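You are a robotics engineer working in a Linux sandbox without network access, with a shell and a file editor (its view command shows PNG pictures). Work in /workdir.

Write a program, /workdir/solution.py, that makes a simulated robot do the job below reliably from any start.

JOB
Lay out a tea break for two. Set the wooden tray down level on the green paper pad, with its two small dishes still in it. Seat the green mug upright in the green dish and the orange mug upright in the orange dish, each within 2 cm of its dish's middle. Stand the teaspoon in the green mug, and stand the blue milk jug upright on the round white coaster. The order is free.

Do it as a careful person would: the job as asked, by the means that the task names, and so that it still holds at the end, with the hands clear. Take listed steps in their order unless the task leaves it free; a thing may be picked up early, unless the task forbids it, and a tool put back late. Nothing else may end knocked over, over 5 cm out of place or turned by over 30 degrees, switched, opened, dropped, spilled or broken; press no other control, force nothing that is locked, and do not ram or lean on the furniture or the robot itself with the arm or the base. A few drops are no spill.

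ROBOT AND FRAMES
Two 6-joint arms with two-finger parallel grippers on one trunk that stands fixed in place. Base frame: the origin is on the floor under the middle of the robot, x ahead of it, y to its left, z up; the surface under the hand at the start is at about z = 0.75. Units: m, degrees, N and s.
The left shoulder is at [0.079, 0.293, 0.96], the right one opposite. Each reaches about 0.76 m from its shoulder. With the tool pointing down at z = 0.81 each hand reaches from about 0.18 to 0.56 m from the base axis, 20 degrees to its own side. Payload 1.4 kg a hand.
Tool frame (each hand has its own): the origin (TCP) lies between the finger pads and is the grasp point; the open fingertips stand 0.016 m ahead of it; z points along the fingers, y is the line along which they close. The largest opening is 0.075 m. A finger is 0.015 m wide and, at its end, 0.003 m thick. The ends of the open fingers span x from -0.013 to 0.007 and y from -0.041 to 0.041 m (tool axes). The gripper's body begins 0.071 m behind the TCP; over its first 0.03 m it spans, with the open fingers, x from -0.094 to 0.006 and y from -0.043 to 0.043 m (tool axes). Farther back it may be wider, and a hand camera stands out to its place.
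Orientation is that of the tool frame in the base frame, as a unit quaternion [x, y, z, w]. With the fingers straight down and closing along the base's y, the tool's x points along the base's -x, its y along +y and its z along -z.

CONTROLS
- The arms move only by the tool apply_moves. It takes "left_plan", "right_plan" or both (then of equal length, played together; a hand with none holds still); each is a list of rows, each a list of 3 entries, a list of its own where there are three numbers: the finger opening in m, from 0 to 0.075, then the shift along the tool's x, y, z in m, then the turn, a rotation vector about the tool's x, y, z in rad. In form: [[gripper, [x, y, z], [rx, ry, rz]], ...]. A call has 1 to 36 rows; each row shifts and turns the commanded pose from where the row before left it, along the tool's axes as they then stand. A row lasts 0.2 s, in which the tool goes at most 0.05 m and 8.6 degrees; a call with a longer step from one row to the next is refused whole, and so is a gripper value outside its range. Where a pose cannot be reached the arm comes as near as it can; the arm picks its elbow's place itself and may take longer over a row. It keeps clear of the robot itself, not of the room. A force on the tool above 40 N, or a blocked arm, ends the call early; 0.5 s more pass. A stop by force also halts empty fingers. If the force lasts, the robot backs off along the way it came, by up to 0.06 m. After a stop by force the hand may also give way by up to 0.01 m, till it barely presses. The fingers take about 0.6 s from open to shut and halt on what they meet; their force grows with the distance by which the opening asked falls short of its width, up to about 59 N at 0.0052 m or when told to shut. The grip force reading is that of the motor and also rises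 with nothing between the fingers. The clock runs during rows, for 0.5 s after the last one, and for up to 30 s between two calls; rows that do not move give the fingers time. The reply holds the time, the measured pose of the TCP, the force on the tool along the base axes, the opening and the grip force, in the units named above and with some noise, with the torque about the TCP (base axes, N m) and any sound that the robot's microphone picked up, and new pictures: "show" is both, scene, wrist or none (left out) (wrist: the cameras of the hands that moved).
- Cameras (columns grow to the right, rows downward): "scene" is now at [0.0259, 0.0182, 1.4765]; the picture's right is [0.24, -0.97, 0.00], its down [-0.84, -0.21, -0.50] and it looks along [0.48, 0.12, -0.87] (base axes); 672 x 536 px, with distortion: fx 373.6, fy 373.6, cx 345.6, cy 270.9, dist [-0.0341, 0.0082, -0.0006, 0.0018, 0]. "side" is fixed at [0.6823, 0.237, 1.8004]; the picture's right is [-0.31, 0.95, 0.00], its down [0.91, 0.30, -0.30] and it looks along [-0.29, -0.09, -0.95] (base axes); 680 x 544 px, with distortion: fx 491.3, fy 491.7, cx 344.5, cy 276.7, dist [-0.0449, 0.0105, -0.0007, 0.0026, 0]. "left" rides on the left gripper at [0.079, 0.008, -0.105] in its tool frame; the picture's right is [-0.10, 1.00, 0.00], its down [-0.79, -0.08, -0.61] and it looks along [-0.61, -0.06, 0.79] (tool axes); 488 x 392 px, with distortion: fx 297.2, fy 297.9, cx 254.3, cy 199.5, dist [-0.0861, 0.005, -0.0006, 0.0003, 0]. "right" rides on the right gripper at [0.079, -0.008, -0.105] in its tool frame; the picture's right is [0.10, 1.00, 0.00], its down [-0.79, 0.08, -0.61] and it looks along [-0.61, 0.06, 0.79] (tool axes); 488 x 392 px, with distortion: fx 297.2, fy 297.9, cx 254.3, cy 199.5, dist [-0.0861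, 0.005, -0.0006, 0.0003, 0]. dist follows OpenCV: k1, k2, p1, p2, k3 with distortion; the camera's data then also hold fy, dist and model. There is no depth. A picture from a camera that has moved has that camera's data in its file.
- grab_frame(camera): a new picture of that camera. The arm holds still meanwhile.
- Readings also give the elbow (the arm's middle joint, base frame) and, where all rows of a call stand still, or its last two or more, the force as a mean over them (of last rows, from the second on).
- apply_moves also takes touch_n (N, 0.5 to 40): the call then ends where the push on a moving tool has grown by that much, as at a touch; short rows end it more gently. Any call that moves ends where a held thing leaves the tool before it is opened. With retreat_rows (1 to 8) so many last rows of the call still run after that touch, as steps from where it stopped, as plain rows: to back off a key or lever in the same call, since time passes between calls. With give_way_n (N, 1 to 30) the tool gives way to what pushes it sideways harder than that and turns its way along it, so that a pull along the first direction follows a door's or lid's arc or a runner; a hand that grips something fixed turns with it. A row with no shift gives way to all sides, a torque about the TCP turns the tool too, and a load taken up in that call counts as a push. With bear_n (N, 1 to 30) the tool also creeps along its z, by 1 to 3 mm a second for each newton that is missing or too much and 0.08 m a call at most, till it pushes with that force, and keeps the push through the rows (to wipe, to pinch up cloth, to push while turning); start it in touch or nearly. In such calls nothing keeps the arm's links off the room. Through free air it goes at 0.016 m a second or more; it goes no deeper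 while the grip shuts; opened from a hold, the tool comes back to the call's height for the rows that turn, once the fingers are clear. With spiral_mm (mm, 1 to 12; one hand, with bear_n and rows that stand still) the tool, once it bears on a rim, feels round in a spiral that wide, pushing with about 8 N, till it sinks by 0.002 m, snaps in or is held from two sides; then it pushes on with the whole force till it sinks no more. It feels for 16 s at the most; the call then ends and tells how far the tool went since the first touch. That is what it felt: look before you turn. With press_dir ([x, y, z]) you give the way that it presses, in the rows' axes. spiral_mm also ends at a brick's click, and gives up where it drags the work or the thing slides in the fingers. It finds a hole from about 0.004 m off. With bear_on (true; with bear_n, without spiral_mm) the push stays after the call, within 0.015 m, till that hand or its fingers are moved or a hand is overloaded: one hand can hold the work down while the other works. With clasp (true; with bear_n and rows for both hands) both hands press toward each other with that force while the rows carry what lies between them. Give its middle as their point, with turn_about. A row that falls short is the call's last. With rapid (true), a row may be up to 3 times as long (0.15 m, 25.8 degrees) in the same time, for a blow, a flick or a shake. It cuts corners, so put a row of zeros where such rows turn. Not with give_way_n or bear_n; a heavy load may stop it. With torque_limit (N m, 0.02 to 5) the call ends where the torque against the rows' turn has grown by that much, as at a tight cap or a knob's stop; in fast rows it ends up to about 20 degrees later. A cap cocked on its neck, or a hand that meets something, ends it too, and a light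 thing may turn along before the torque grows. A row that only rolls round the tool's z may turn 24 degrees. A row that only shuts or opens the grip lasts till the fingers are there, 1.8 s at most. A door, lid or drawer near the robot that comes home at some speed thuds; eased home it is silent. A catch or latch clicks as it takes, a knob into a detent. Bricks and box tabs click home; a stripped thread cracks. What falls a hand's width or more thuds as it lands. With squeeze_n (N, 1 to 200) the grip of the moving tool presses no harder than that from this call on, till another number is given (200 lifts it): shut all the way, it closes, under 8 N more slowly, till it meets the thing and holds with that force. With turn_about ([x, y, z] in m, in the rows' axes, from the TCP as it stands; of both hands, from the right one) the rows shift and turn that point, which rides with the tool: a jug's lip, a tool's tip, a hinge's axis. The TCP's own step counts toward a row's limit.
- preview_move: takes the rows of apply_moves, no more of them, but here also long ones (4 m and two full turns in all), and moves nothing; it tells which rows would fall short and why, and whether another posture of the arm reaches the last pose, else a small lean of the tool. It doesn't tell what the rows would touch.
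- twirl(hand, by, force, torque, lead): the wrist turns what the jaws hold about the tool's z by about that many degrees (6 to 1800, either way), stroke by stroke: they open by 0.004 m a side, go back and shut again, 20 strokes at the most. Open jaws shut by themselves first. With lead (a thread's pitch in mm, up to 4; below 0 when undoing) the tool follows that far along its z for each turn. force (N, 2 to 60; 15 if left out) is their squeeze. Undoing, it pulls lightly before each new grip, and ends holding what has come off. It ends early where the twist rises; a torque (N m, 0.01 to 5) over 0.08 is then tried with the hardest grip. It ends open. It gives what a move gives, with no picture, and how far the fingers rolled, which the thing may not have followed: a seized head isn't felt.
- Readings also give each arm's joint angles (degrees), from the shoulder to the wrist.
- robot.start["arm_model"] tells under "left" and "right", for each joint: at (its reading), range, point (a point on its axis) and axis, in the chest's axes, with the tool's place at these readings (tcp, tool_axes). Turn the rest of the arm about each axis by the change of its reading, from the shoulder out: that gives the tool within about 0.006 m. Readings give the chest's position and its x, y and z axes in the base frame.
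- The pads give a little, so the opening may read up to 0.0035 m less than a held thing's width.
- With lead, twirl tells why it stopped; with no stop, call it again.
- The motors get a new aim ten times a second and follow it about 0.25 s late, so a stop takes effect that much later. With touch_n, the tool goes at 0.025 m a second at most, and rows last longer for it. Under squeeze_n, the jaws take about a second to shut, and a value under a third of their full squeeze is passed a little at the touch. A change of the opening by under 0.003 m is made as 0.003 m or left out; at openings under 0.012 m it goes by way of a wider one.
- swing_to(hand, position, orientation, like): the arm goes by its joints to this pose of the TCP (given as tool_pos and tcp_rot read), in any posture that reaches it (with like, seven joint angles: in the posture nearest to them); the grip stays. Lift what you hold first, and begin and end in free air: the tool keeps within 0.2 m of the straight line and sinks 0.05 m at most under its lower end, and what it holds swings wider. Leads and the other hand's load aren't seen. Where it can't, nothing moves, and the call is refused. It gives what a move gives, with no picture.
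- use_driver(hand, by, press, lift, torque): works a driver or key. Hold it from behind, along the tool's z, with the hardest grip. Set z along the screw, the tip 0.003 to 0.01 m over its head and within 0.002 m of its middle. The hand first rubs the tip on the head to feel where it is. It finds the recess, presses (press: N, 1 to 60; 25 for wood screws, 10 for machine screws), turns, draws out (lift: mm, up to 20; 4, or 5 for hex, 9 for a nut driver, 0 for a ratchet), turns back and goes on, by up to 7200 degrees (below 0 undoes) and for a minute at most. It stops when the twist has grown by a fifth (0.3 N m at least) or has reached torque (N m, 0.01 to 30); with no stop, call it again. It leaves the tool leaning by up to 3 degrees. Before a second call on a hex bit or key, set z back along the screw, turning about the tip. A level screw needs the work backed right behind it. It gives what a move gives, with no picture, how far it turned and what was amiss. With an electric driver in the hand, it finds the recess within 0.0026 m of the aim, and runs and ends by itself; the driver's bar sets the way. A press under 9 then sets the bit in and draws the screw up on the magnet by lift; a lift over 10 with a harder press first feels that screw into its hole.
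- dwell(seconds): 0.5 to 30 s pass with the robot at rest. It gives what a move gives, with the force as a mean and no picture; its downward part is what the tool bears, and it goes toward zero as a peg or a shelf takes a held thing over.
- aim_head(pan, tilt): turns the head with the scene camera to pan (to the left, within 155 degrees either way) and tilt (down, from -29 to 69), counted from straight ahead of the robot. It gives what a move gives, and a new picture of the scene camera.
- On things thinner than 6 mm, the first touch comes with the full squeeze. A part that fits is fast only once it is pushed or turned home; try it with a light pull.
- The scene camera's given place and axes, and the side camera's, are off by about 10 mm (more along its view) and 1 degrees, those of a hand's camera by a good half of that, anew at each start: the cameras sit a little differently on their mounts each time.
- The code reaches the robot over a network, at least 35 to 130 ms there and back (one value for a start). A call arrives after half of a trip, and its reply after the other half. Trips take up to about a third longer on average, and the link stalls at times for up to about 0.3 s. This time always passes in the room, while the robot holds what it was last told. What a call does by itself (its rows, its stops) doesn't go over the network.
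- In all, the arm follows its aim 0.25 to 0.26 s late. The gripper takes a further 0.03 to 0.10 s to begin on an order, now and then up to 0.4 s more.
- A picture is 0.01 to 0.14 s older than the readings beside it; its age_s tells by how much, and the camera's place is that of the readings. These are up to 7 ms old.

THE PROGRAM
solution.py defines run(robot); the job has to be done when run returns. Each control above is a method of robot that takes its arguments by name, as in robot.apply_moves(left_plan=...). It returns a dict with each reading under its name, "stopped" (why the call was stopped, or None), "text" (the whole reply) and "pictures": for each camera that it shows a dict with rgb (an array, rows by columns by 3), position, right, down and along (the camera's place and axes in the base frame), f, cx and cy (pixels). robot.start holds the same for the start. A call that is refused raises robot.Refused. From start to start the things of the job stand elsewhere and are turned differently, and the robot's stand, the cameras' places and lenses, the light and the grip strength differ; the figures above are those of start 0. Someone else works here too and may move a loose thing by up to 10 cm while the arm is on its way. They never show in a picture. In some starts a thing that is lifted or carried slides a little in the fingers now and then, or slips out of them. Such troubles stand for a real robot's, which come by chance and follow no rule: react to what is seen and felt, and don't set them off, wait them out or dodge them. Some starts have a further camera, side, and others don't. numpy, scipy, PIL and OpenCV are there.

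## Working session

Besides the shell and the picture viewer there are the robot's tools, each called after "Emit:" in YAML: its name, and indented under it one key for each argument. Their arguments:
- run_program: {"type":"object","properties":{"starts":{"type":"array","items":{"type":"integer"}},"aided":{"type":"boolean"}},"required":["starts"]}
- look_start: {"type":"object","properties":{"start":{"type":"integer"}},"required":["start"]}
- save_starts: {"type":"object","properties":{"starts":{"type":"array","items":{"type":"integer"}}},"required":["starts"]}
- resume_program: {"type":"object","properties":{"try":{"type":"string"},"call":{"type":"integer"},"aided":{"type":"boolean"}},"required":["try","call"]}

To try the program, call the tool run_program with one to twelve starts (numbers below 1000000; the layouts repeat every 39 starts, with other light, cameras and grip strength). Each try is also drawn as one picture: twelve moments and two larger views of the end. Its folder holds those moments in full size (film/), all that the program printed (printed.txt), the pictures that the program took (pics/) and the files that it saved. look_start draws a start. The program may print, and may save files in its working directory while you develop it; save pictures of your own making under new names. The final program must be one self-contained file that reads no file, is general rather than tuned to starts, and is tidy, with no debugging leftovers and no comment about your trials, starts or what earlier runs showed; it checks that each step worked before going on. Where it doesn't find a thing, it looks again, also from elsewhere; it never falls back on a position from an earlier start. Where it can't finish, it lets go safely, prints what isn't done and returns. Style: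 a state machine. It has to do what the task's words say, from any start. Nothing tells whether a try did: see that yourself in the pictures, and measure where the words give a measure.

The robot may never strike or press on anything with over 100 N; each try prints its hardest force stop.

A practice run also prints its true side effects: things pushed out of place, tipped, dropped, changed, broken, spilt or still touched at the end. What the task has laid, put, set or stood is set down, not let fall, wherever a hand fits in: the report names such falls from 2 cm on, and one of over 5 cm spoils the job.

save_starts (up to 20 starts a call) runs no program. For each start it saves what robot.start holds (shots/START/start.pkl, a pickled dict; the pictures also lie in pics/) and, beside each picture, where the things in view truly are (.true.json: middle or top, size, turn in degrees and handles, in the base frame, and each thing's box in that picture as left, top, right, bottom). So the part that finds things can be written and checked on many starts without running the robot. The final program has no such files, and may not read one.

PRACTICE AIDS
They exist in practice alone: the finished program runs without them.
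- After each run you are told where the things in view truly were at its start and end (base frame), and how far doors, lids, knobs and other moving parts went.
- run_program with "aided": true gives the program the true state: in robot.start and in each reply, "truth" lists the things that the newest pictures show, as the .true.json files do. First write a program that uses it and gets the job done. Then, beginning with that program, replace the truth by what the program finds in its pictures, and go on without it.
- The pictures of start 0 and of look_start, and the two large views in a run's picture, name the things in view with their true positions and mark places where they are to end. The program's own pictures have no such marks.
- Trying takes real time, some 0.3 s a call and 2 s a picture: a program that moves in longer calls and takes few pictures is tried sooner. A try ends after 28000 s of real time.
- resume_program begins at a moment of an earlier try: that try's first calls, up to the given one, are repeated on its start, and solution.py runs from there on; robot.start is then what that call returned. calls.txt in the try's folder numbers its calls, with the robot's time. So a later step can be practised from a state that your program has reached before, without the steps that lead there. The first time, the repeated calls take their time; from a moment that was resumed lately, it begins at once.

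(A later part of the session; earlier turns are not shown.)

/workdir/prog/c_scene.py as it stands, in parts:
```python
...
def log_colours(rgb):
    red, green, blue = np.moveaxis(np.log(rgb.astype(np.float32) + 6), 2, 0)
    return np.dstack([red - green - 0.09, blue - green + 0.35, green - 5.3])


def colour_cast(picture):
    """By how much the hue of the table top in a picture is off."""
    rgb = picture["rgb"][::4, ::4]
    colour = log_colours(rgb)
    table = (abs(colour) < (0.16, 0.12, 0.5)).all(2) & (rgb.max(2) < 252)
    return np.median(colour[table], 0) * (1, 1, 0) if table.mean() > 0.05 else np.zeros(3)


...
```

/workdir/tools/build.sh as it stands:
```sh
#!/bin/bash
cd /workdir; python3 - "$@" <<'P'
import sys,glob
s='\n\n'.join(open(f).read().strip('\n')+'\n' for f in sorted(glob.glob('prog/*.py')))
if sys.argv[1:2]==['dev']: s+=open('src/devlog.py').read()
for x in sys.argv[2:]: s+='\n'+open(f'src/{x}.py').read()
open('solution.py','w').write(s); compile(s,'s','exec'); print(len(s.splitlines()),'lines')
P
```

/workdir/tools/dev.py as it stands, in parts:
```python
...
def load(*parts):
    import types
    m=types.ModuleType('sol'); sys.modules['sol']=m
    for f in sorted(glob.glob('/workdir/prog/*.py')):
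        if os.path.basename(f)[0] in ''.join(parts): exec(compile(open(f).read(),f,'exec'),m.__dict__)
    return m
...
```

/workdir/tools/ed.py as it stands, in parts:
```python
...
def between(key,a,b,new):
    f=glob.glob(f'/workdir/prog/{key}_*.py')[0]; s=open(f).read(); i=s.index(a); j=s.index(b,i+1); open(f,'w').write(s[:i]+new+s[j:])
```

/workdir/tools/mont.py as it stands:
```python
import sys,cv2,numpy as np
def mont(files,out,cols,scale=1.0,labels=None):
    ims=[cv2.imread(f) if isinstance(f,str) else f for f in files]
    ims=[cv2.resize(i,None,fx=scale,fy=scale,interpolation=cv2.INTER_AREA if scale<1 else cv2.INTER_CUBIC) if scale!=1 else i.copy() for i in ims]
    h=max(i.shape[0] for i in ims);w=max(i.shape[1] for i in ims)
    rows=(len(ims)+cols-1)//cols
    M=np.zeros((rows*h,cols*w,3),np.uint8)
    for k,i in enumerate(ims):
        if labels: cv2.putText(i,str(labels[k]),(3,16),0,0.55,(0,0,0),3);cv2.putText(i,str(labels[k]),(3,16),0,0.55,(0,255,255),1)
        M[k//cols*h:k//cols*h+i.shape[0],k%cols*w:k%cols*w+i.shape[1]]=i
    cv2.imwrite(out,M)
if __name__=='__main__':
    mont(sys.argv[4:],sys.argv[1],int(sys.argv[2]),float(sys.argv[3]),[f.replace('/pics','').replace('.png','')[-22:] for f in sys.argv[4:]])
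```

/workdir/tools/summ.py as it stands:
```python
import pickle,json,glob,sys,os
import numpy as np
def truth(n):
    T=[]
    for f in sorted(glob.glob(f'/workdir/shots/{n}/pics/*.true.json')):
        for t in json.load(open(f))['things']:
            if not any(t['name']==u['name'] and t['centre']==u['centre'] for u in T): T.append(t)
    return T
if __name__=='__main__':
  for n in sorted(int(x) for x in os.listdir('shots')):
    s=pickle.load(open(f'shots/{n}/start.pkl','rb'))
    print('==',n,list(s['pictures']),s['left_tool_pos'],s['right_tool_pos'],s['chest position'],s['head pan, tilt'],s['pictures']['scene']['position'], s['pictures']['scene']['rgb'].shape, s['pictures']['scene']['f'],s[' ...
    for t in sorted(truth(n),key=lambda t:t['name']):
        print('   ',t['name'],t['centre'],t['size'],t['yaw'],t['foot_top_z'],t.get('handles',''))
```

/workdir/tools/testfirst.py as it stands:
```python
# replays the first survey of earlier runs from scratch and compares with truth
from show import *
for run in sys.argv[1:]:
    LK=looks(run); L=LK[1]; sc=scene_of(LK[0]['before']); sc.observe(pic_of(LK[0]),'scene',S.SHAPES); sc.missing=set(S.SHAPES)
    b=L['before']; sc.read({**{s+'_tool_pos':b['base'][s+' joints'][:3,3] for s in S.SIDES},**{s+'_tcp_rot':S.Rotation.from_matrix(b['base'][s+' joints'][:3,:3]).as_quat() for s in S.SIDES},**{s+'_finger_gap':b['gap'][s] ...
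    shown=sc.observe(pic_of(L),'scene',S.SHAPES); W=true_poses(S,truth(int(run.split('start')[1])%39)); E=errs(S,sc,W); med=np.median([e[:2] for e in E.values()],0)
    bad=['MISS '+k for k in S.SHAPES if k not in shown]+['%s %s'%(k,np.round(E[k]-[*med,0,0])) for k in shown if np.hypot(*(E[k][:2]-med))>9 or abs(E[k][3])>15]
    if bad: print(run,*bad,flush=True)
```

```bash
cd /workdir && cat > /tmp/cast.py <<'E'
import sys; sys.path.insert(0,'tools')
from dev import *
S=load('abc')
for n in range(80):
    st=pickle.load(open(f'shots/{n}/start.pkl','rb')); out=[]
    for cam in ('scene','left'):
        p=st['pictures'][cam]; rgb=p['rgb'][::4,::4]; c=S.log_colours(rgb)
        t=(abs(c)<(0.16,0.12,0.5)).all(2); ns=rgb.max(2)<252
        out.append('%s %s share %.2f sat %.2f all-sat %.2f light %.2f | incl %s'%(cam,np.round(S.colour_cast(p)[:2],2),(t&ns).mean(),(t&~ns).mean(),(~ns).mean(),np.median(c[t&ns][:,2]) if (t&ns).any() else 9,np.round(np.median(c[t],0)[:2],2)))
    if n<40 or any(abs(S.colour_cast(st['pictures'][c])).max()>.07 for c in ('scene','left')): print(n,*out,sep='   ')
E
OMP_NUM_THREADS=1 python3 /tmp/cast.py
```

```text
0   scene [0.03 0.01] share 0.34 sat 0.00 all-sat 0.00 light 0.00 | incl [0.03 0.01]   left [ 0.06 -0.03] share 0.11 sat 0.30 all-sat 0.34 light -0.10 | incl [-0.04 -0.01]
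1   scene [ 0.03 -0.  ] share 0.13 sat 0.11 all-sat 0.14 light -0.02 | incl [0.02 0.02]   left [ 0.07 -0.04] share 0.11 sat 0.29 all-sat 0.33 light -0.01 | incl [-0.02 -0.02]
2   scene [0.02 0.01] share 0.19 sat 0.07 all-sat 0.09 light 0.02 | incl [0.01 0.02]   left [ 0.08 -0.05] share 0.48 sat 0.00 all-sat 0.00 light -0.05 | incl [ 0.08 -0.05]
3   scene [0.03 0.01] share 0.22 sat 0.00 all-sat 0.01 light 0.00 | incl [0.03 0.01]   left [ 0.01 -0.01] share 0.44 sat 0.18 all-sat 0.18 light 0.07 | incl [ 0.01 -0.  ]
4   scene [-0.03  0.07] share 0.20 sat 0.00 all-sat 0.03 light 0.06 | incl [-0.03  0.07]   left [-0.04  0.04] share 0.59 sat 0.00 all-sat 0.00 light 0.08 | incl [-0.04  0.04]
5   scene [0.04 0.03] share 0.19 sat 0.06 all-sat 0.08 light 0.04 | incl [0.03 0.03]   left [-0.01  0.02] share 0.34 sat 0.00 all-sat 0.02 light 0.01 | incl [-0.01  0.02]
6   scene [-0.01  0.05] share 0.25 sat 0.00 all-sat 0.00 light -0.06 | incl [-0.01  0.05]   left [ 0.05 -0.08] share 0.19 sat 0.10 all-sat 0.11 light -0.03 | incl [ 0.04 -0.06]
7   scene [0.01 0.02] share 0.31 sat 0.01 all-sat 0.01 light -0.03 | incl [0.01 0.02]   left [-0.    0.02] share 0.55 sat 0.00 all-sat 0.00 light -0.02 | incl [-0.    0.02]
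8   scene [0.08 0.09] share 0.09 sat 0.19 all-sat 0.35 light -0.12 | incl [-0.07  0.02]   left [ 0.05 -0.07] share 0.32 sat 0.00 all-sat 0.01 light -0.04 | incl [ 0.05 -0.07]
9   scene [-0.05  0.02] share 0.26 sat 0.00 all-sat 0.03 light 0.09 | incl [-0.05  0.02]   left [-0.03  0.  ] share 0.20 sat 0.00 all-sat 0.00 light 0.07 | incl [-0.03  0.  ]
10   scene [0.02 0.  ] share 0.25 sat 0.00 all-sat 0.00 light -0.07 | incl [0.02 0.  ]   left [ 0.04 -0.03] share 0.38 sat 0.22 all-sat 0.26 light -0.03 | incl [ 0.02 -0.03]
11   scene [-0.01  0.01] share 0.35 sat 0.06 all-sat 0.10 light 0.09 | incl [-0.02  0.01]   left [-0.   -0.03] share 0.38 sat 0.05 all-sat 0.07 light 0.07 | incl [-0.01 -0.02]
12   scene [ 0.02 -0.05] share 0.28 sat 0.00 all-sat 0.00 light -0.07 | incl [ 0.02 -0.05]   left [ 0.07 -0.07] share 0.29 sat 0.08 all-sat 0.16 light -0.01 | incl [ 0.07 -0.07]
13   scene [-0.05  0.03] share 0.26 sat 0.01 all-sat 0.02 light 0.02 | incl [-0.05  0.03]   left [-0.11  0.06] share 0.41 sat 0.00 all-sat 0.00 light 0.06 | incl [-0.11  0.06]
14   scene [-0.04  0.04] share 0.32 sat 0.00 all-sat 0.00 light -0.10 | incl [-0.04  0.04]   left [-0.01 -0.01] share 0.53 sat 0.00 all-sat 0.00 light -0.05 | incl [-0.01 -0.01]
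15   scene [-0.03 -0.01] share 0.28 sat 0.00 all-sat 0.00 light 0.08 | incl [-0.03 -0.01]   left [-0.02 -0.03] share 0.46 sat 0.00 all-sat 0.00 light -0.11 | incl [-0.02 -0.03]
16   scene [ 0.02 -0.01] share 0.23 sat 0.07 all-sat 0.09 light 0.08 | incl [ 0. -0.]   left [ 0.   -0.03] share 0.30 sat 0.14 all-sat 0.17 light 0.12 | incl [-0.01 -0.03]
17   scene [-0.01  0.02] share 0.18 sat 0.05 all-sat 0.09 light 0.13 | incl [-0.01  0.02]   left [-0.03  0.01] share 0.20 sat 0.19 all-sat 0.30 light 0.07 | incl [-0.04  0.03]
18   scene [ 0.02 -0.03] share 0.31 sat 0.00 all-sat 0.00 light -0.11 | incl [ 0.02 -0.03]   left [-0.   -0.02] share 0.58 sat 0.00 all-sat 0.00 light 0.02 | incl [-0.   -0.02]
19   scene [-0.   -0.01] share 0.31 sat 0.05 all-sat 0.06 light 0.09 | incl [-0.01 -0.01]   left [0.08 0.04] share 0.22 sat 0.20 all-sat 0.20 light -0.25 | incl [0.02 0.02]
20   scene [-0.   -0.03] share 0.31 sat 0.00 all-sat 0.00 light -0.13 | incl [-0.   -0.03]   left [ 0.01 -0.02] share 0.48 sat 0.00 all-sat 0.00 light -0.15 | incl [ 0.01 -0.02]
21   scene [-0.06  0.04] share 0.13 sat 0.03 all-sat 0.17 light 0.08 | incl [-0.06  0.04]   left [ 0.02 -0.04] share 0.42 sat 0.10 all-sat 0.14 light 0.03 | incl [ 0.02 -0.03]
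22   scene [-0. -0.] share 0.29 sat 0.01 all-sat 0.03 light 0.02 | incl [-0. -0.]   left [-0.02 -0.  ] share 0.48 sat 0.00 all-sat 0.00 light -0.06 | incl [-0.02 -0.  ]
23   scene [0.01 0.01] share 0.26 sat 0.00 all-sat 0.00 light -0.02 | incl [0.01 0.01]   left [ 0.01 -0.02] share 0.63 sat 0.00 all-sat 0.00 light -0.02 | incl [ 0.01 -0.02]
24   scene [ 0.02 -0.03] share 0.29 sat 0.00 all-sat 0.00 light 0.01 | incl [ 0.02 -0.03]   left [ 0.04 -0.04] share 0.33 sat 0.28 all-sat 0.29 light 0.03 | incl [ 0.02 -0.04]
25   scene [-0.04  0.05] share 0.24 sat 0.00 all-sat 0.00 light -0.05 | incl [-0.04  0.05]   left [-0.04 -0.01] share 0.61 sat 0.00 all-sat 0.00 light -0.00 | incl [-0.04 -0.01]
26   scene [ 0.04 -0.05] share 0.25 sat 0.06 all-sat 0.06 light -0.06 | incl [ 0.04 -0.04]   left [ 0.01 -0.06] share 0.36 sat 0.00 all-sat 0.00 light -0.05 | incl [ 0.01 -0.06]
27   scene [0.   0.01] share 0.34 sat 0.00 all-sat 0.00 light 0.05 | incl [0.   0.01]   left [ 0.02 -0.01] share 0.57 sat 0.01 all-sat 0.03 light 0.10 | incl [ 0.02 -0.01]
28   scene [-0.02  0.02] share 0.29 sat 0.00 all-sat 0.01 light -0.01 | incl [-0.02  0.02]   left [-0.09 -0.01] share 0.46 sat 0.02 all-sat 0.05 light 0.07 | incl [-0.09 -0.01]
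29   scene [ 0.01 -0.02] share 0.26 sat 0.03 all-sat 0.06 light 0.06 | incl [ 0.   -0.01]   left [-0.07 -0.01] share 0.58 sat 0.00 all-sat 0.01 light 0.07 | incl [-0.07 -0.01]
30   scene [ 0.06 -0.03] share 0.19 sat 0.05 all-sat 0.08 light 0.02 | incl [ 0.05 -0.03]   left [ 0.03 -0.03] share 0.27 sat 0.00 all-sat 0.00 light 0.02 | incl [ 0.03 -0.03]
31   scene [-0.01 -0.01] share 0.28 sat 0.00 all-sat 0.00 light 0.02 | incl [-0.01 -0.01]   left [-0.04  0.  ] share 0.64 sat 0.00 all-sat 0.01 light 0.11 | incl [-0.04  0.  ]
32   scene [ 0.05 -0.04] share 0.18 sat 0.07 all-sat 0.11 light 0.05 | incl [ 0.05 -0.04]   left [ 0.04 -0.05] share 0.45 sat 0.00 all-sat 0.00 light -0.05 | incl [ 0.04 -0.05]
33   scene [0.01 0.01] share 0.21 sat 0.01 all-sat 0.02 light 0.07 | incl [0.01 0.01]   left [-0.02  0.03] share 0.57 sat 0.01 all-sat 0.01 light 0.08 | incl [-0.02  0.03]
34   scene [-0.03  0.02] share 0.30 sat 0.00 all-sat 0.00 light 0.08 | incl [-0.03  0.02]   left [-0.05  0.02] share 0.13 sat 0.08 all-sat 0.09 light 0.19 | incl [-0.05  0.02]
35   scene [ 0.   -0.01] share 0.24 sat 0.00 all-sat 0.01 light -0.03 | incl [ 0.   -0.01]   left [ 0.05 -0.04] share 0.39 sat 0.00 all-sat 0.00 light -0.12 | incl [ 0.05 -0.04]
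36   scene [0.03 0.  ] share 0.18 sat 0.02 all-sat 0.02 light -0.09 | incl [0.02 0.01]   left [-0.01 -0.01] share 0.50 sat 0.00 all-sat 0.00 light -0.05 | incl [-0.01 -0.01]
37   scene [ 0.03 -0.02] share 0.10 sat 0.09 all-sat 0.13 light 0.06 | incl [ 0.02 -0.01]   left [-0.01 -0.02] share 0.31 sat 0.01 all-sat 0.02 light 0.12 | incl [-0.01 -0.02]
38   scene [ 0.02 -0.  ] share 0.31 sat 0.01 all-sat 0.03 light 0.05 | incl [ 0.02 -0.  ]   left [ 0.03 -0.04] share 0.50 sat 0.00 all-sat 0.01 light -0.05 | incl [ 0.03 -0.04]
39   scene [0.   0.02] share 0.30 sat 0.01 all-sat 0.01 light -0.01 | incl [0.   0.02]   left [-0.05  0.01] share 0.43 sat 0.00 all-sat 0.00 light -0.16 | incl [-0.05  0.01]
40   scene [ 0.05 -0.03] share 0.21 sat 0.04 all-sat 0.11 light -0.05 | incl [ 0.05 -0.02]   left [-0.08 -0.01] share 0.30 sat 0.01 all-sat 0.03 light -0.01 | incl [-0.08 -0.  ]
58   scene [ 0.09 -0.04] share 0.21 sat 0.03 all-sat 0.07 light -0.04 | incl [ 0.09 -0.03]   left [ 0.01 -0.03] share 0.38 sat 0.13 all-sat 0.13 light 0.05 | incl [ 0.01 -0.02]
75   scene [-0.07  0.06] share 0.25 sat 0.00 all-sat 0.02 light 0.14 | incl [-0.07  0.06]   left [-0.01 -0.02] share 0.23 sat 0.23 all-sat 0.43 light 0.07 | incl [-0.02 -0.  ]
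76   scene [ 0.06 -0.04] share 0.26 sat 0.00 all-sat 0.01 light -0.00 | incl [ 0.06 -0.04]   left [ 0.04 -0.07] share 0.50 sat 0.00 all-sat 0.00 light -0.06 | incl [ 0.04 -0.07]
78   scene [-0.1   0.04] share 0.27 sat 0.00 all-sat 0.02 light -0.04 | incl [-0.1   0.04]   left [-0.02  0.02] share 0.39 sat 0.00 all-sat 0.00 light -0.04 | incl [-0.02  0.02]
```

```bash
cd /workdir && cp -r prog /tmp/prog_pre018 && python3 - <<'E'
import sys; sys.path.insert(0,'tools')
from ed import *
between('c','def colour_cast(picture):','class View:','''def colour_cast(picture):
    """By how much the hue of the table top in a picture is off. Overexposed parts of it tell nothing."""
    rgb = picture["rgb"][::4, ::4]
    colour = log_colours(rgb)
    table = (abs(colour) < (0.16, 0.12, 0.5)).all(2)
    telling = table & (rgb.max(2) < 252)
    if telling.mean() < 0.05:
        return np.zeros(3)
    return np.median(colour[telling], 0) * (1, 1, 0) * telling.sum() / table.sum()


''')
E
cat tools/ed.py; sed -n 22,45p prog/c_scene.py; ls runs | tr '\n' ' '
```

```text
import glob
def sub(key,a,b):
    f=glob.glob(f'/workdir/prog/{key}_*.py')[0]; s=open(f).read(); assert s.count(a)==1,(f,a,s.count(a)); open(f,'w').write(s.replace(a,b))
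def between(key,a,b,new):
    f=glob.glob(f'/workdir/prog/{key}_*.py')[0]; s=open(f).read(); i=s.index(a); j=s.index(b,i+1); open(f,'w').write(s[:i]+new+s[j:])


def log_colours(rgb):
    red, green, blue = np.moveaxis(np.log(rgb.astype(np.float32) + 6), 2, 0)
    return np.dstack([red - green - 0.09, blue - green + 0.35, green - 5.3])


def colour_cast(picture):
    """By how much the hue of the table top in a picture is off. Overexposed parts of it tell nothing."""
    rgb = picture["rgb"][::4, ::4]
    colour = log_colours(rgb)
    table = (abs(colour) < (0.16, 0.12, 0.5)).all(2)
    telling = table & (rgb.max(2) < 252)
    if telling.mean() < 0.05:
        return np.zeros(3)
    return np.median(colour[telling], 0) * (1, 1, 0) * telling.sum() / table.sum()


class View:
    """A picture, with maps of how well each pixel suits each paint."""

    def __init__(self, picture, cast=0):
        self.rgb = picture["rgb"].astype(np.float32)
        self.size = np.array(self.rgb.shape[1::-1])
003_start0 004_start13 004_start27 005_start13 005_start27 006_start13 007_start10 007_start14 007_start3 008_start0 008_start10 008_start21 009_start1 009_start10 009_start2 009_start21 010_start12 010_start15 010_start16 010_start21 010_start38 011_start15 011_start21 011_start3 011_start4 011_start5 011_start6 012_start21 013_start11 013_start15 013_start17 013_start7 013_start8 013_start9 014_start11 014_start18 014_start19 014_start20 014_start22 014_start23 014_start24 014_start25 015_start26 015_start28 015_start29 015_start30 015_start31 015_start32 015_start33 015_start34 015_start35 015_start36 015_start37 016_start0 016_start3 016_start30 016_start36 016_start6 016_start9 017_start10 017_start14 017_start16 017_start27 017_start38 
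```

```bash
cd /workdir && export OMP_NUM_THREADS=1; (python3 tools/testfirst.py $(ls runs | grep -E '^01[345]') > /tmp/tf1.txt 2>&1 &) ; python3 tools/testfirst.py $(ls runs | grep -E '^01[0167]') ; sleep 30; cat /tmp/tf1.txt; tools/build.sh dev
```

```text
010_start12 tray [-17.  -1.   0.  -1.]
010_start16 MISS spoon
010_start21 MISS coaster
011_start21 MISS coaster
016_start30 orange mug [ -1.  -1.  -0. -54.]
016_start9 MISS spoon
017_start16 MISS spoon
017_start27 tray [-18.   0.  -0.  -2.]
013_start11 MISS green mug
013_start8 MISS spoon orange mug [-12.   1.  -0.  -0.] jug [15. 11. -0. -1.]
013_start9 MISS spoon
014_start11 MISS green mug
015_start28 green mug [14. 93.  0. -1.] orange mug [-9.  4.  0. -1.] jug [13.  2.  0. -1.] coaster [ 9. -4. -0.  0.]
015_start30 orange mug [-1. -1. -0. 16.]
015_start34 MISS orange mug
1816 lines
```

Emit:
run_program:
  starts: [66,69,73,75,40,41,42,43,47,55,60,77]
  aided: true

```text
start 66: the program ran to its end; ended at 382 s after 197 calls; force stops 0; side effects: none; picture: runs/020_start66/film.png
truly, at the start (base frame, m): finished work tray middle [0.744, -0.05, 0.765], turned -90.0 degrees; paper pad middle [0.497, -0.025, 0.753], turned 88.0 degrees; mug middle [0.529, 0.282, 0.797], turned -90.0 degrees; clay trinket dish middle [0.729, -0.006, 0.764], turned -90.0 degrees; mug middle [0.43, -0.228, 0.797], turned -90.0 degrees; clay trinket dish middle [0.759, -0.094, 0.764], turned -90.0 degrees; teaspoon middle [0.801, -0.271, 0.757], turned 131.0 degrees; milk jug middle [0.656, 0.387, 0.8], turned -61.0 degrees; coaster blank middle [0.752, 0.246, 0.752], turned -101.0 degrees
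truly, at the end (base frame, m): finished work tray middle [0.498, -0.018, 0.772], turned -92.0 degrees; paper pad middle [0.497, -0.025, 0.753], turned 88.0 degrees; mug middle [0.47, 0.025, 0.827], turned -171.0 degrees; clay trinket dish middle [0.484, 0.027, 0.771], turned -92.0 degrees; mug middle [0.503, -0.071, 0.827], turned -135.0 degrees; clay trinket dish middle [0.511, -0.062, 0.771], turned -92.0 degrees; teaspoon middle [0.509, 0.025, 0.851], turned 169.0 degrees; milk jug middle [0.767, 0.239, 0.805], turned -24.0 degrees; coaster blank middle [0.752, 0.246, 0.752], turned -101.0 degrees
tries {'tray': 1, 'green mug': 1, 'orange mug': 1, 'jug': 1, 'spoon': 5} stops 0 t 382.1

start 69: the program ran to its end; ended at 360 s after 187 calls; force stops 0; side effects: none; picture: runs/020_start69/film.png
truly, at the start (base frame, m): finished work tray middle [0.46, -0.389, 0.765], turned -135.0 degrees; paper pad middle [0.286, -0.21, 0.753], turned 135.0 degrees; mug middle [0.409, -0.03, 0.797], turned -135.0 degrees; clay trinket dish middle [0.48, -0.347, 0.764], turned -135.0 degrees; mug middle [0.207, -0.449, 0.797], turned -135.0 degrees; clay trinket dish middle [0.439, -0.431, 0.764], turned -135.0 degrees; teaspoon middle [0.286, -0.549, 0.757], turned -30.0 degrees; milk jug middle [0.611, 0.037, 0.8], turned -113.0 degrees; coaster blank middle [0.74, -0.366, 0.752], turned 60.0 degrees
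truly, at the end (base frame, m): finished work tray middle [0.291, -0.21, 0.772], turned -135.0 degrees; paper pad middle [0.286, -0.21, 0.753], turned 135.0 degrees; mug middle [0.3, -0.16, 0.827], turned 131.0 degrees; clay trinket dish middle [0.312, -0.168, 0.771], turned -135.0 degrees; mug middle [0.254, -0.25, 0.827], turned 167.0 degrees; clay trinket dish middle [0.269, -0.251, 0.771], turned -136.0 degrees; teaspoon middle [0.33, -0.182, 0.85], turned 152.0 degrees; milk jug middle [0.718, -0.373, 0.805], turned -166.0 degrees; coaster blank middle [0.74, -0.366, 0.752], turned 60.0 degrees
tries {'tray': 4, 'green mug': 1, 'orange mug': 1, 'jug': 1, 'spoon': 1} stops 3 t 360.0

start 73: the program ran to its end; ended at 356 s after 201 calls; force stops 0; side effects: none; picture: runs/020_start73/film.png
truly, at the start (base frame, m): finished work tray middle [0.469, -0.45, 0.765], turned -135.0 degrees; paper pad middle [0.291, -0.281, 0.753], turned -132.0 degrees; mug middle [0.397, -0.09, 0.797], turned -135.0 degrees; clay trinket dish middle [0.489, -0.409, 0.764], turned -135.0 degrees; mug middle [0.126, -0.559, 0.797], turned -135.0 degrees; clay trinket dish middle [0.448, -0.492, 0.764], turned -135.0 degrees; teaspoon middle [0.284, -0.559, 0.757], turned -152.0 degrees; milk jug middle [0.684, -0.031, 0.8], turned 98.0 degrees; coaster blank middle [0.746, -0.405, 0.752], turned 47.0 degrees
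truly, at the end (base frame, m): finished work tray middle [0.302, -0.289, 0.772], turned -131.0 degrees; paper pad middle [0.291, -0.281, 0.753], turned -131.0 degrees; mug middle [0.324, -0.231, 0.827], turned 75.0 degrees; clay trinket dish middle [0.318, -0.246, 0.771], turned -131.0 degrees; mug middle [0.274, -0.331, 0.827], turned -166.0 degrees; clay trinket dish middle [0.286, -0.33, 0.771], turned -130.0 degrees; teaspoon middle [0.337, -0.259, 0.85], turned 145.0 degrees; milk jug middle [0.778, -0.396, 0.805], turned 30.0 degrees; coaster blank middle [0.746, -0.405, 0.752], turned 47.0 degrees
tries {'tray': 3, 'green mug': 1, 'orange mug': 1, 'jug': 1, 'spoon': 1} stops 0 t 356.3

start 75: the program ran to its end; ended at 307 s after 166 calls; force stops 0; side effects: none; picture: runs/020_start75/film.png
truly, at the start (base frame, m): finished work tray middle [0.7, -0.149, 0.765], turned -90.0 degrees; paper pad middle [0.46, -0.168, 0.753], turned 3.0 degrees; mug middle [0.441, 0.18, 0.797], turned -90.0 degrees; clay trinket dish middle [0.685, -0.105, 0.764], turned -90.0 degrees; mug middle [0.53, -0.399, 0.797], turned -90.0 degrees; clay trinket dish middle [0.715, -0.193, 0.764], turned -90.0 degrees; teaspoon middle [0.68, -0.302, 0.757], turned -179.0 degrees; milk jug middle [0.579, 0.066, 0.8], turned 54.0 degrees; coaster blank middle [0.645, 0.21, 0.752], turned -77.0 degrees
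truly, at the end (base frame, m): finished work tray middle [0.471, -0.162, 0.772], turned -86.0 degrees; paper pad middle [0.46, -0.168, 0.753], turned 3.0 degrees; mug middle [0.468, -0.119, 0.827], turned 20.0 degrees; clay trinket dish middle [0.452, -0.118, 0.771], turned -86.0 degrees; mug middle [0.505, -0.212, 0.827], turned -40.0 degrees; clay trinket dish middle [0.489, -0.204, 0.771], turned -86.0 degrees; teaspoon middle [0.467, -0.11, 0.851], turned -131.0 degrees; milk jug middle [0.663, 0.219, 0.805], turned 26.0 degrees; coaster blank middle [0.645, 0.21, 0.752], turned -77.0 degrees
tries {'tray': 1, 'green mug': 1, 'orange mug': 1, 'jug': 1, 'spoon': 2} stops 0 t 306.5

start 40: the program ran to its end; ended at 302 s after 155 calls; force stops 0; side effects: none; picture: runs/020_start40/film.png
truly, at the start (base frame, m): finished work tray middle [0.65, 0.037, 0.765], turned -90.0 degrees; paper pad middle [0.423, 0.047, 0.753], turned -90.0 degrees; mug middle [0.444, 0.311, 0.797], turned -90.0 degrees; clay trinket dish middle [0.635, 0.081, 0.764], turned -90.0 degrees; mug middle [0.459, -0.18, 0.797], turned -90.0 degrees; clay trinket dish middle [0.665, -0.007, 0.764], turned -90.0 degrees; teaspoon middle [0.643, -0.321, 0.757], turned 30.0 degrees; milk jug middle [0.543, 0.481, 0.8], turned -115.0 degrees; coaster blank middle [0.751, 0.295, 0.752], turned -167.0 degrees
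truly, at the end (base frame, m): finished work tray middle [0.426, 0.036, 0.772], turned -90.0 degrees; paper pad middle [0.421, 0.047, 0.753], turned -90.0 degrees; mug middle [0.399, 0.076, 0.827], turned -168.0 degrees; clay trinket dish middle [0.412, 0.08, 0.771], turned -90.0 degrees; mug middle [0.452, -0.018, 0.827], turned -21.0 degrees; clay trinket dish middle [0.441, -0.008, 0.771], turned -90.0 degrees; teaspoon middle [0.426, 0.06, 0.851], turned 111.0 degrees; milk jug middle [0.737, 0.29, 0.805], turned -173.0 degrees; coaster blank middle [0.751, 0.295, 0.752], turned -167.0 degrees
tries {'tray': 1, 'green mug': 2, 'orange mug': 1, 'jug': 1, 'spoon': 2} stops 0 t 302.4

start 41: the program ran to its end; ended at 245 s after 127 calls; force stops 0; side effects: none; picture: runs/020_start41/film.png
truly, at the start (base frame, m): finished work tray middle [0.6, -0.036, 0.765], turned -90.0 degrees; paper pad middle [0.342, -0.007, 0.753], turned -96.0 degrees; mug middle [0.493, 0.213, 0.797], turned -90.0 degrees; clay trinket dish middle [0.585, 0.008, 0.764], turned -90.0 degrees; mug middle [0.377, -0.436, 0.797], turned -90.0 degrees; clay trinket dish middle [0.615, -0.08, 0.764], turned -90.0 degrees; teaspoon middle [0.562, -0.309, 0.757], turned 139.0 degrees; milk jug middle [0.473, 0.392, 0.8], turned -131.0 degrees; coaster blank middle [0.749, 0.213, 0.752], turned -178.0 degrees
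truly, at the end (base frame, m): finished work tray middle [0.349, -0.01, 0.772], turned -95.0 degrees; paper pad middle [0.342, -0.007, 0.753], turned -96.0 degrees; mug middle [0.328, 0.035, 0.827], turned 174.0 degrees; clay trinket dish middle [0.337, 0.035, 0.771], turned -95.0 degrees; mug middle [0.374, -0.066, 0.827], turned -38.0 degrees; clay trinket dish middle [0.36, -0.054, 0.771], turned -98.0 degrees; teaspoon middle [0.361, 0.04, 0.848], turned -155.0 degrees; milk jug middle [0.741, 0.217, 0.805], turned 157.0 degrees; coaster blank middle [0.749, 0.213, 0.752], turned -178.0 degrees
tries {'tray': 1, 'green mug': 1, 'orange mug': 1, 'jug': 1, 'spoon': 1} stops 0 t 245.4

start 42: the program ran to its end; ended at 280 s after 149 calls; force stops 0; side effects: none; picture: runs/020_start42/film.png
truly, at the start (base frame, m): finished work tray middle [0.711, 0.0, 0.765], turned -90.0 degrees; paper pad middle [0.448, -0.005, 0.753], turned 166.0 degrees; mug middle [0.495, 0.354, 0.797], turned -90.0 degrees; clay trinket dish middle [0.696, 0.044, 0.764], turned -90.0 degrees; mug middle [0.436, -0.403, 0.797], turned -90.0 degrees; clay trinket dish middle [0.726, -0.044, 0.764], turned -90.0 degrees; teaspoon middle [0.584, -0.265, 0.757], turned -13.0 degrees; milk jug middle [0.632, 0.373, 0.8], turned -142.0 degrees; coaster blank middle [0.827, 0.272, 0.752], turned -100.0 degrees
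truly, at the end (base frame, m): finished work tray middle [0.451, 0.004, 0.772], turned -104.0 degrees; paper pad middle [0.448, -0.005, 0.753], turned 166.0 degrees; mug middle [0.432, 0.055, 0.827], turned 165.0 degrees; clay trinket dish middle [0.447, 0.051, 0.771], turned -104.0 degrees; mug middle [0.471, -0.048, 0.827], turned -32.0 degrees; clay trinket dish middle [0.455, -0.042, 0.771], turned -104.0 degrees; teaspoon middle [0.458, 0.033, 0.85], turned 127.0 degrees; milk jug middle [0.801, 0.261, 0.805], turned -139.0 degrees; coaster blank middle [0.827, 0.272, 0.752], turned -100.0 degrees
tries {'tray': 1, 'green mug': 1, 'orange mug': 1, 'jug': 1, 'spoon': 1} stops 0 t 279.5

start 43: the program ran to its end; ended at 266 s after 137 calls; force stops 0; side effects: none; picture: runs/020_start43/film.png
truly, at the start (base frame, m): finished work tray middle [0.6, -0.166, 0.765], turned -90.0 degrees; paper pad middle [0.351, -0.187, 0.753], turned 3.0 degrees; mug middle [0.426, 0.071, 0.797], turned -90.0 degrees; clay trinket dish middle [0.585, -0.122, 0.764], turned -90.0 degrees; mug middle [0.316, -0.523, 0.797], turned -90.0 degrees; clay trinket dish middle [0.615, -0.21, 0.764], turned -90.0 degrees; teaspoon middle [0.554, -0.324, 0.757], turned 4.0 degrees; milk jug middle [0.436, 0.26, 0.8], turned -118.0 degrees; coaster blank middle [0.715, 0.141, 0.752], turned -18.0 degrees
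truly, at the end (base frame, m): finished work tray middle [0.356, -0.185, 0.772], turned -87.0 degrees; paper pad middle [0.351, -0.187, 0.753], turned 3.0 degrees; mug middle [0.325, -0.14, 0.827], turned 174.0 degrees; clay trinket dish middle [0.339, -0.141, 0.771], turned -87.0 degrees; mug middle [0.392, -0.231, 0.827], turned -13.0 degrees; clay trinket dish middle [0.374, -0.228, 0.771], turned -87.0 degrees; teaspoon middle [0.362, -0.148, 0.85], turned 156.0 degrees; milk jug middle [0.69, 0.147, 0.805], turned 174.0 degrees; coaster blank middle [0.715, 0.141, 0.752], turned -18.0 degrees
tries {'tray': 1, 'green mug': 2, 'orange mug': 1, 'jug': 1, 'spoon': 1} stops 0 t 265.7

start 47: the program ran to its end; ended at 306 s after 154 calls; force stops 0; side effects: none; picture: runs/020_start47/film.png
truly, at the start (base frame, m): finished work tray middle [0.6, 0.071, 0.765], turned -90.0 degrees; paper pad middle [0.353, 0.073, 0.753], turned 163.0 degrees; mug middle [0.457, 0.328, 0.797], turned -90.0 degrees; clay trinket dish middle [0.585, 0.115, 0.764], turned -90.0 degrees; mug middle [0.443, -0.318, 0.797], turned -90.0 degrees; clay trinket dish middle [0.615, 0.027, 0.764], turned -90.0 degrees; teaspoon middle [0.615, -0.263, 0.757], turned -117.0 degrees; milk jug middle [0.489, 0.532, 0.8], turned 67.0 degrees; coaster blank middle [0.7, 0.247, 0.752], turned 83.0 degrees
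truly, at the end (base frame, m): finished work tray middle [0.345, 0.073, 0.772], turned -107.0 degrees; paper pad middle [0.353, 0.073, 0.753], turned 163.0 degrees; mug middle [0.349, 0.134, 0.827], turned 59.0 degrees; clay trinket dish middle [0.343, 0.119, 0.771], turned -107.0 degrees; mug middle [0.354, 0.015, 0.827], turned -62.0 degrees; clay trinket dish middle [0.346, 0.027, 0.771], turned -107.0 degrees; teaspoon middle [0.357, 0.131, 0.851], turned -134.0 degrees; milk jug middle [0.719, 0.25, 0.805], turned 5.0 degrees; coaster blank middle [0.7, 0.247, 0.752], turned 83.0 degrees
tries {'tray': 1, 'green mug': 1, 'orange mug': 1, 'jug': 1, 'spoon': 2} stops 0 t 305.7

start 55: the program ran to its end; ended at 325 s after 169 calls; force stops 0; side effects: none; picture: runs/020_start55/film.png
truly, at the start (base frame, m): finished work tray middle [0.65, -0.01, 0.765], turned -90.0 degrees; paper pad middle [0.423, 0.0, 0.753], turned -90.0 degrees; mug middle [0.38, 0.198, 0.797], turned -90.0 degrees; clay trinket dish middle [0.635, 0.034, 0.764], turned -90.0 degrees; mug middle [0.483, -0.2, 0.797], turned -90.0 degrees; clay trinket dish middle [0.665, -0.054, 0.764], turned -90.0 degrees; teaspoon middle [0.662, -0.347, 0.757], turned 71.0 degrees; milk jug middle [0.583, 0.395, 0.8], turned 71.0 degrees; coaster blank middle [0.744, 0.303, 0.752], turned -121.0 degrees
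truly, at the end (base frame, m): finished work tray middle [0.441, 0.007, 0.772], turned -89.0 degrees; paper pad middle [0.423, 0.0, 0.753], turned -90.0 degrees; mug middle [0.412, 0.052, 0.827], turned 176.0 degrees; clay trinket dish middle [0.425, 0.05, 0.771], turned -89.0 degrees; mug middle [0.476, -0.04, 0.827], turned -36.0 degrees; clay trinket dish middle [0.457, -0.037, 0.771], turned -89.0 degrees; teaspoon middle [0.451, 0.054, 0.851], turned -160.0 degrees; milk jug middle [0.768, 0.304, 0.805], turned 18.0 degrees; coaster blank middle [0.744, 0.303, 0.752], turned -121.0 degrees
tries {'tray': 1, 'green mug': 2, 'orange mug': 1, 'jug': 1, 'spoon': 2} stops 0 t 324.7

start 60: the program ran to its end; ended at 331 s after 163 calls; force stops 0; side effects: none; picture: runs/020_start60/film.png
truly, at the start (base frame, m): finished work tray middle [0.65, -0.041, 0.765], turned -90.0 degrees; paper pad middle [0.423, -0.031, 0.753], turned -90.0 degrees; mug middle [0.333, 0.164, 0.797], turned -90.0 degrees; clay trinket dish middle [0.635, 0.003, 0.764], turned -90.0 degrees; mug middle [0.366, -0.26, 0.797], turned -90.0 degrees; clay trinket dish middle [0.665, -0.085, 0.764], turned -90.0 degrees; teaspoon middle [0.654, -0.342, 0.757], turned -89.0 degrees; milk jug middle [0.611, 0.373, 0.8], turned 87.0 degrees; coaster blank middle [0.727, 0.24, 0.752], turned -119.0 degrees
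truly, at the end (base frame, m): finished work tray middle [0.423, -0.028, 0.772], turned -89.0 degrees; paper pad middle [0.416, -0.032, 0.753], turned -89.0 degrees; mug middle [0.415, 0.031, 0.827], turned 74.0 degrees; clay trinket dish middle [0.409, 0.016, 0.771], turned -90.0 degrees; mug middle [0.454, -0.081, 0.827], turned -21.0 degrees; clay trinket dish middle [0.439, -0.072, 0.771], turned -89.0 degrees; teaspoon middle [0.433, 0.014, 0.851], turned -177.0 degrees; milk jug middle [0.751, 0.242, 0.805], turned 16.0 degrees; coaster blank middle [0.727, 0.24, 0.752], turned -119.0 degrees
tries {'tray': 1, 'green mug': 1, 'orange mug': 1, 'jug': 1, 'spoon': 3} stops 0 t 331.2

start 77: the program ran to its end; ended at 342 s after 181 calls; force stops 0; side effects: none; picture: runs/020_start77/film.png
truly, at the start (base frame, m): finished work tray middle [0.65, -0.048, 0.765], turned -90.0 degrees; paper pad middle [0.396, -0.069, 0.753], turned -161.0 degrees; mug middle [0.391, 0.179, 0.797], turned -90.0 degrees; clay trinket dish middle [0.635, -0.004, 0.764], turned -90.0 degrees; mug middle [0.423, -0.426, 0.797], turned -90.0 degrees; clay trinket dish middle [0.665, -0.092, 0.764], turned -90.0 degrees; teaspoon middle [0.675, -0.285, 0.757], turned -107.0 degrees; milk jug middle [0.497, 0.362, 0.8], turned 13.0 degrees; coaster blank middle [0.677, 0.346, 0.752], turned 146.0 degrees
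truly, at the end (base frame, m): finished work tray middle [0.382, -0.073, 0.772], turned -73.0 degrees; paper pad middle [0.396, -0.069, 0.753], turned -161.0 degrees; mug middle [0.337, -0.04, 0.827], turned -164.0 degrees; clay trinket dish middle [0.356, -0.035, 0.771], turned -73.0 degrees; mug middle [0.421, -0.121, 0.827], turned -39.0 degrees; clay trinket dish middle [0.409, -0.111, 0.771], turned -73.0 degrees; teaspoon middle [0.362, -0.012, 0.852], turned -111.0 degrees; milk jug middle [0.697, 0.343, 0.805], turned -11.0 degrees; coaster blank middle [0.677, 0.346, 0.752], turned 146.0 degrees
tries {'tray': 1, 'green mug': 1, 'orange mug': 1, 'jug': 1, 'spoon': 2} stops 0 t 342.1
```

```bash
cd /workdir && ls runs/020_start73; cat tools/nt.sh; cat runs/020_start73/notes.txt | cut -c1-170
```

```text
calls.txt
film
film.png
log.pkl
looks.pkl
notes.txt
pics
printed.txt
solution.py
#!/bin/bash
# nt.sh RUN [pattern-to-start] [states]
awk -v p="${2:-begin}" '$0~p{on=1} on' /workdir/runs/$1/notes.txt | awk '/^  L/{printf "%s", $0; next} /^(survey|carry|set_down)/{printf " |%s",substr($1,1,3); next} {printf "\n%s",$0}' | sed 's/  */ /g; s/\[ /[/g; s/ t0\/0//g; s/ y0//g' | sed -n "2,$((${3:-20}+1))p" | cut -c1-${4:-420}; echo
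begin c0 t0 
  L0sc gm(253 469 0 y1 t0/0) gd(30 82 0 y0 t0/0) pa(-15 -3 0 y1 t0/0) tr(6 -21 0 y0 t0/0) MISSING ['orange dish', 'orange mug', 'spoon']
survey c1 t0 
  L1sc gm(266 471 0 y0 t0/0) MISSING ['orange mug']
search c4 t12 
  L2si gm(267 469 0 y0 t0/0) sp(15 9 0 y1 t0/0) 
  L3le gm(266 469 0 y1 t0/0) sp?(16 8 0 y1 t0/0) 
  L4sc gm(267 470 0 y0 t0/0) 
  L5ri gm(268 469 0 y0 t0/0) 
  L6sc gm(268 469 0 y0 t0/0) 
  L7le gm?(268 469 0 y0 t0/0) 
  L8sc gm(268 469 0 y0 t0/0) 
  L9ri om(-20 -13 0 y1 t0/0) MISSING []
approach c18 t49 tray r [ 252 -520 1019] gap74.9 cost2.7 tilt15
  L10ri om?(-17 -9 0 y0 t0/0) tr(-3 4 1 y0 t0/0) 
  L11ri om?(-16 -9 0 y0 t0/0) tr(-2 3 1 y1 t0/0) 
  L12ri om?(-17 -9 0 y0 t0/0) tr(-1 3 1 y1 t0/0) 
  L13ri om?(-17 -8 0 y0 t0/0) tr(-1 2 1 y0 t0/0) 
grasp c26 t60 tray r [ 516 -521  817] gap29.8 off[ -2   0 -40   0   0  -1]
  L14ri om?(-17 -9 0 y0 t0/0) tr(-1 1 1 y-1 t0/0) 
lift c29 t66 tray r [ 521 -514  773] gap5.8 off[0 0 0 0 0 0]
  L15ri om?(-18 -11 0 y0 t0/0) od(-2 16 -6 y0 t2/0) pa?(0 -2 -1 y-1 t0/0) tr(0 17 -5 y-1 t2/0) 
set_down c31 t68 tray* r [ 525 -515  806] gap5.8
  L16ri om?(-18 -11 0 y0 t0/0) pa?(0 -2 -1 y-1 t0/0) tr(0 15 -3 y-1 t1/3) 
  L17ri om?(-18 -11 0 y0 t0/0) pa?(-1 -2 -1 y-1 t0/0) tr(1 17 -2 y-1 t1/3) 
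  L18ri om?(-17 -11 0 y0 t0/0) pa?(0 -2 -1 y-1 t0/0) tr(-1 14 -2 y-1 t0/2) 
let_go c38 t76 tray* r [ 520 -529  779] gap5.8 off[ 1  2 -4]
  L19ri om?(-15 -11 0 y0 t0/0) tr(-2 6 1 y-1 t0/0) 
survey c42 t82 
  L20sc om?(-16 -11 0 y0 t0/0) tr(-1 5 1 y0 t0/0) 
approach c44 t88 tray r [ 248 -520 1020] gap25.6 cost3.0 tilt14
  L21ri om?(-16 -10 0 y0 t0/0) tr(-1 6 1 y0 t0/0) 
  L22ri om?(-15 -11 0 y0 t0/0) tr(0 5 1 y1 t0/0) 
  L23ri om?(-16 -11 0 y0 t0/0) tr(0 5 1 y1 t0/0) 
  L24ri om?(-16 -10 0 y0 t0/0) tr(0 4 1 y1 t0/0) 
grasp c52 t101 tray r [ 516 -532  817] gap29.4 off[ -2   1 -40   0   0   0]
  L25ri om?(-16 -10 0 y0 t0/0) tr(0 3 1 y-1 t0/0) 
  L26ri om?(-16 -10 0 y0 t0/0) tr(0 3 1 y-1 t0/0) 
  L27ri om?(-16 -10 0 y0 t0/0) tr(0 2 1 y-1 t0/0) 
lift c59 t109 tray r [ 524 -529  779] gap5.8 off[0 0 0 0 0 0]
  L28ri om?(-15 -13 0 y0 t0/0) pa?(1 -3 -1 y1 t0/0) tr(-1 13 -5 y-1 t3/0) 
set_down c61 t112 tray* r [ 525 -529  810] gap5.8
  L29ri om?(-16 -13 0 y0 t0/0) pa?(0 -3 -1 y1 t0/0) tr(0 13 1 y-1 t2/3) 
  L30ri om?(-16 -13 0 y0 t0/0) pa?(1 -3 -1 y1 t0/0) tr(-1 11 -1 y-1 t1/2) 
  L31ri om?(-16 -13 0 y0 t0/0) pa?(1 -3 -1 y1 t0/0) tr(-2 11 0 y-1 t1/2) 
let_go c68 t120 tray* r [ 525 -540  782] gap5.8 off[ 0  0 -3]
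  L32ri tr(-1 7 1 y-1 t0/0) 
survey c72 t126 
  L33sc om?(-15 -11 0 y0 t0/0) tr(-1 6 2 y-1 t0/0) 
approach c74 t131 tray r [ 248 -521 1020] gap25.6 cost3.2 tilt19
  L34ri om?(-15 -11 0 y0 t0/0) tr(-1 6 1 y0 t0/0) 
  L35ri tr(0 5 1 y1 t1/0) 
  L36ri tr(0 5 1 y1 t0/0) 
  L37ri tr(0 4 1 y0 t0/0) 
grasp c82 t143 tray r [ 526 -537  815] gap29.4 off[ -4  -1 -38   0   0  -1]
  L38ri tr(1 3 1 y-1 t0/0) 
lift c85 t149 tray r [ 531 -528  774] gap5.8 off[0 0 0 0 0 0]
  L39ri pa?(4 -3 -1 y1 t0/0) tr(1 2 4 y-1 t0/0) 
carry c87 t151 tray r [ 533 -529  805] gap5.8
  L40sc pa?(2 -2 -1 y1 t0/0) tr(0 2 5 y-1 t1/1) 
  L41ri pa?(0 0 -1 y0 t0/0) tr(2 0 4 y-1 t3/1) 
  L42ri pa?(0 1 -1 y0 t0/0) tr(0 0 9 y0 t2/4) 
set_down c92 t161 tray r [ 368 -336  804] gap5.8
  L43ri pa?(0 2 -1 y0 t0/0) tr(0 0 7 y0 t1/2) 
let_go c96 t167 tray r [ 367 -336  778] gap5.8 off[ 0 -2  5]
  L44ri tr(1 0 1 y0 t0/0) 
survey c100 t173 
  L45sc tr(0 1 1 y0 t0/0) 
approach c102 t179 green mug r [ 249 -518 1020] gap25.6 cost0.2 tilt0
  L46ri gm(-2 1 0 y0 t0/0) 
  L47ri gm(-2 1 1 y0 t1/0) 
grasp c106 t189 green mug r [367 -72 874] gap39.7 off[  0  -1 -40   0   0   0]
  L48ri gm(-3 1 0 y0 t1/0) 
lift c109 t194 green mug r [366 -73 833] gap7.7 off[0 0 0 0 0 0]
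  L49ri gm(-2 0 2 y0 t1/1) gd?(-1 0 1 y0 t0/0) 
carry c111 t197 green mug r [365 -73 865] gap7.7
  L50sc gm(-1 2 3 y-1 t1/1) gd(-1 1 1 y0 t0/0) 
  L51ri gm(0 2 3 y-1 t1/1) gd(-1 1 1 y0 t0/0) 
  L52ri gm(0 3 1 y0 t0/0) gd?(-1 1 1 y0 t0/0) 
set_down c116 t207 green mug r [ 343 -232  898] gap7.7
  L53ri gm(0 2 1 y0 t0/0) gd?(-1 1 1 y0 t0/0) 
let_go c119 t213 green mug r [ 346 -232  864] gap7.7 off[0 1 1]
  L54ri gm(0 0 1 y0 t1/0) 
survey c123 t219 
  L55sc gm(0 0 1 y0 t1/0) 
approach c125 t224 orange mug r [ 249 -520 1019] gap27.5 cost0.2 tilt0
  L56ri om(-5 -1 0 y0 t0/0) 
  L57ri om(-6 -1 0 y0 t0/0) 
grasp c129 t231 orange mug r [ 132 -585  872] gap39.7 off[  0   0 -38   0   0   0]
  L58ri om(-6 -1 0 y0 t0/0) 
lift c132 t237 orange mug r [ 132 -584  832] gap8.3 off[0 0 0 0 0 0]
  L59ri om(-7 -1 4 y-1 t1/2) od(-1 1 1 y0 t0/0) 
carry c134 t239 orange mug r [ 133 -585  866] gap8.3
  L60sc om(-2 0 3 y-1 t1/1) od(-1 1 1 y0 t0/0) 
  L61ri om(-3 0 1 y0 t1/1) od(-1 1 1 y0 t0/0) 
  L62ri om(-3 1 1 y-1 t0/0) od(-1 1 1 y0 t0/0) 
set_down c139 t247 orange mug r [ 273 -361  894] gap8.0
  L63ri om(-2 1 1 y0 t0/0) od(0 1 1 y0 t0/0) 
let_go c142 t252 orange mug r [ 269 -362  860] gap8.0 off[-1  0 -1]
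  L64ri om(-3 0 2 y0 t1/0) 
survey c146 t258 
  L65sc om(-3 0 2 y0 t1/0) 
approach c148 t263 jug r [ 247 -519 1020] gap28.2 cost0.9 tilt64
  L66ri ju(-1 0 1 y0 t0/0) 
  L67ri ju(-1 0 1 y-1 t0/0) 
grasp c152 t271 jug r [664 -79 857] gap74.9 off[ -8  -1 -38   0   0   0]
  L68ri ju(-2 0 1 y-1 t0/0) 
lift c155 t276 jug r [679 -53 834] gap60.5 off[0 0 0 0 0 0]
  L69ri ju(-2 0 4 y1 t2/1) co?(1 -3 0 y0 t0/0) 
carry c157 t279 jug r [679 -53 855] gap60.5
  L70sc ju?(-5 -4 4 y0 t1/1) co(0 -4 0 y0 t0/0) 
  L71ri ju(-5 -5 4 y0 t1/1) co?(0 -4 0 y0 t0/0) 
  L72ri ju(-5 -4 4 y0 t0/0) co?(0 -4 0 y0 t0/0) 
set_down c162 t287 jug r [ 740 -410  864] gap60.5
  L73ri ju(-5 -3 3 y0 t0/0) co?(0 -4 0 y0 t0/0) 
  L74ri ju(-5 -3 2 y0 t0/0) co?(1 -3 0 y0 t0/0) 
  L75ri ju(-5 -4 2 y0 t0/0) co?(1 -4 0 y0 t0/0) 
let_go c170 t297 jug r [ 747 -412  840] gap60.5 off[ 7 -1  2]
  L76ri ju(-6 -2 2 y-1 t0/0) 
survey c174 t302 
  L77sc ju(-5 -1 2 y-1 t0/0) 
approach c176 t308 spoon r [ 251 -520 1019] gap74.6 cost0.9 tilt20
  L78ri sp(-5 1 0 y0 t0/0) 
  L79ri sp(-6 1 0 y-1 t0/0) 
grasp c180 t315 spoon r [ 331 -530  808] gap34.6 off[  0   1 -42   0   0  -1]
  L80ri sp(-6 1 0 y0 t0/0) 
lift c184 t324 spoon r [ 319 -535  768] gap8.0 off[-1  0  0  0  5  0]
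  L81ri gm?(1 1 1 y-1 t1/0) sp?(-5 1 -2 y-1 t3/3) 
carry c186 t327 spoon r [ 318 -535  806] gap8.0
  L82sc gm(1 1 1 y-1 t1/0) sp?(4 1 3 y3 t81/78) 
  L83ri gm?(1 1 1 y-1 t1/0) sp?(3 1 3 y3 t81/78) 
  L84ri gm?(1 1 1 y-1 t1/0) sp?(3 1 4 y-1 t81/78) 
set_down c192 t338 spoon r [ 323 -253 1033] gap8.0
  L85ri gm(1 3 1 y1 t1/0) sp?(2 -1 2 y4 t82/78) 
let_go c195 t344 spoon r [ 322 -251  920] gap8.0 off[0 1 1]
  L86ri sp?(-19 11 9 y-175 t90/66) MISSING ['spoon']
survey c199 t350 
  L87sc sp(-19 9 9 y-177 t90/66) MISSING []
finish c201 t356 
```

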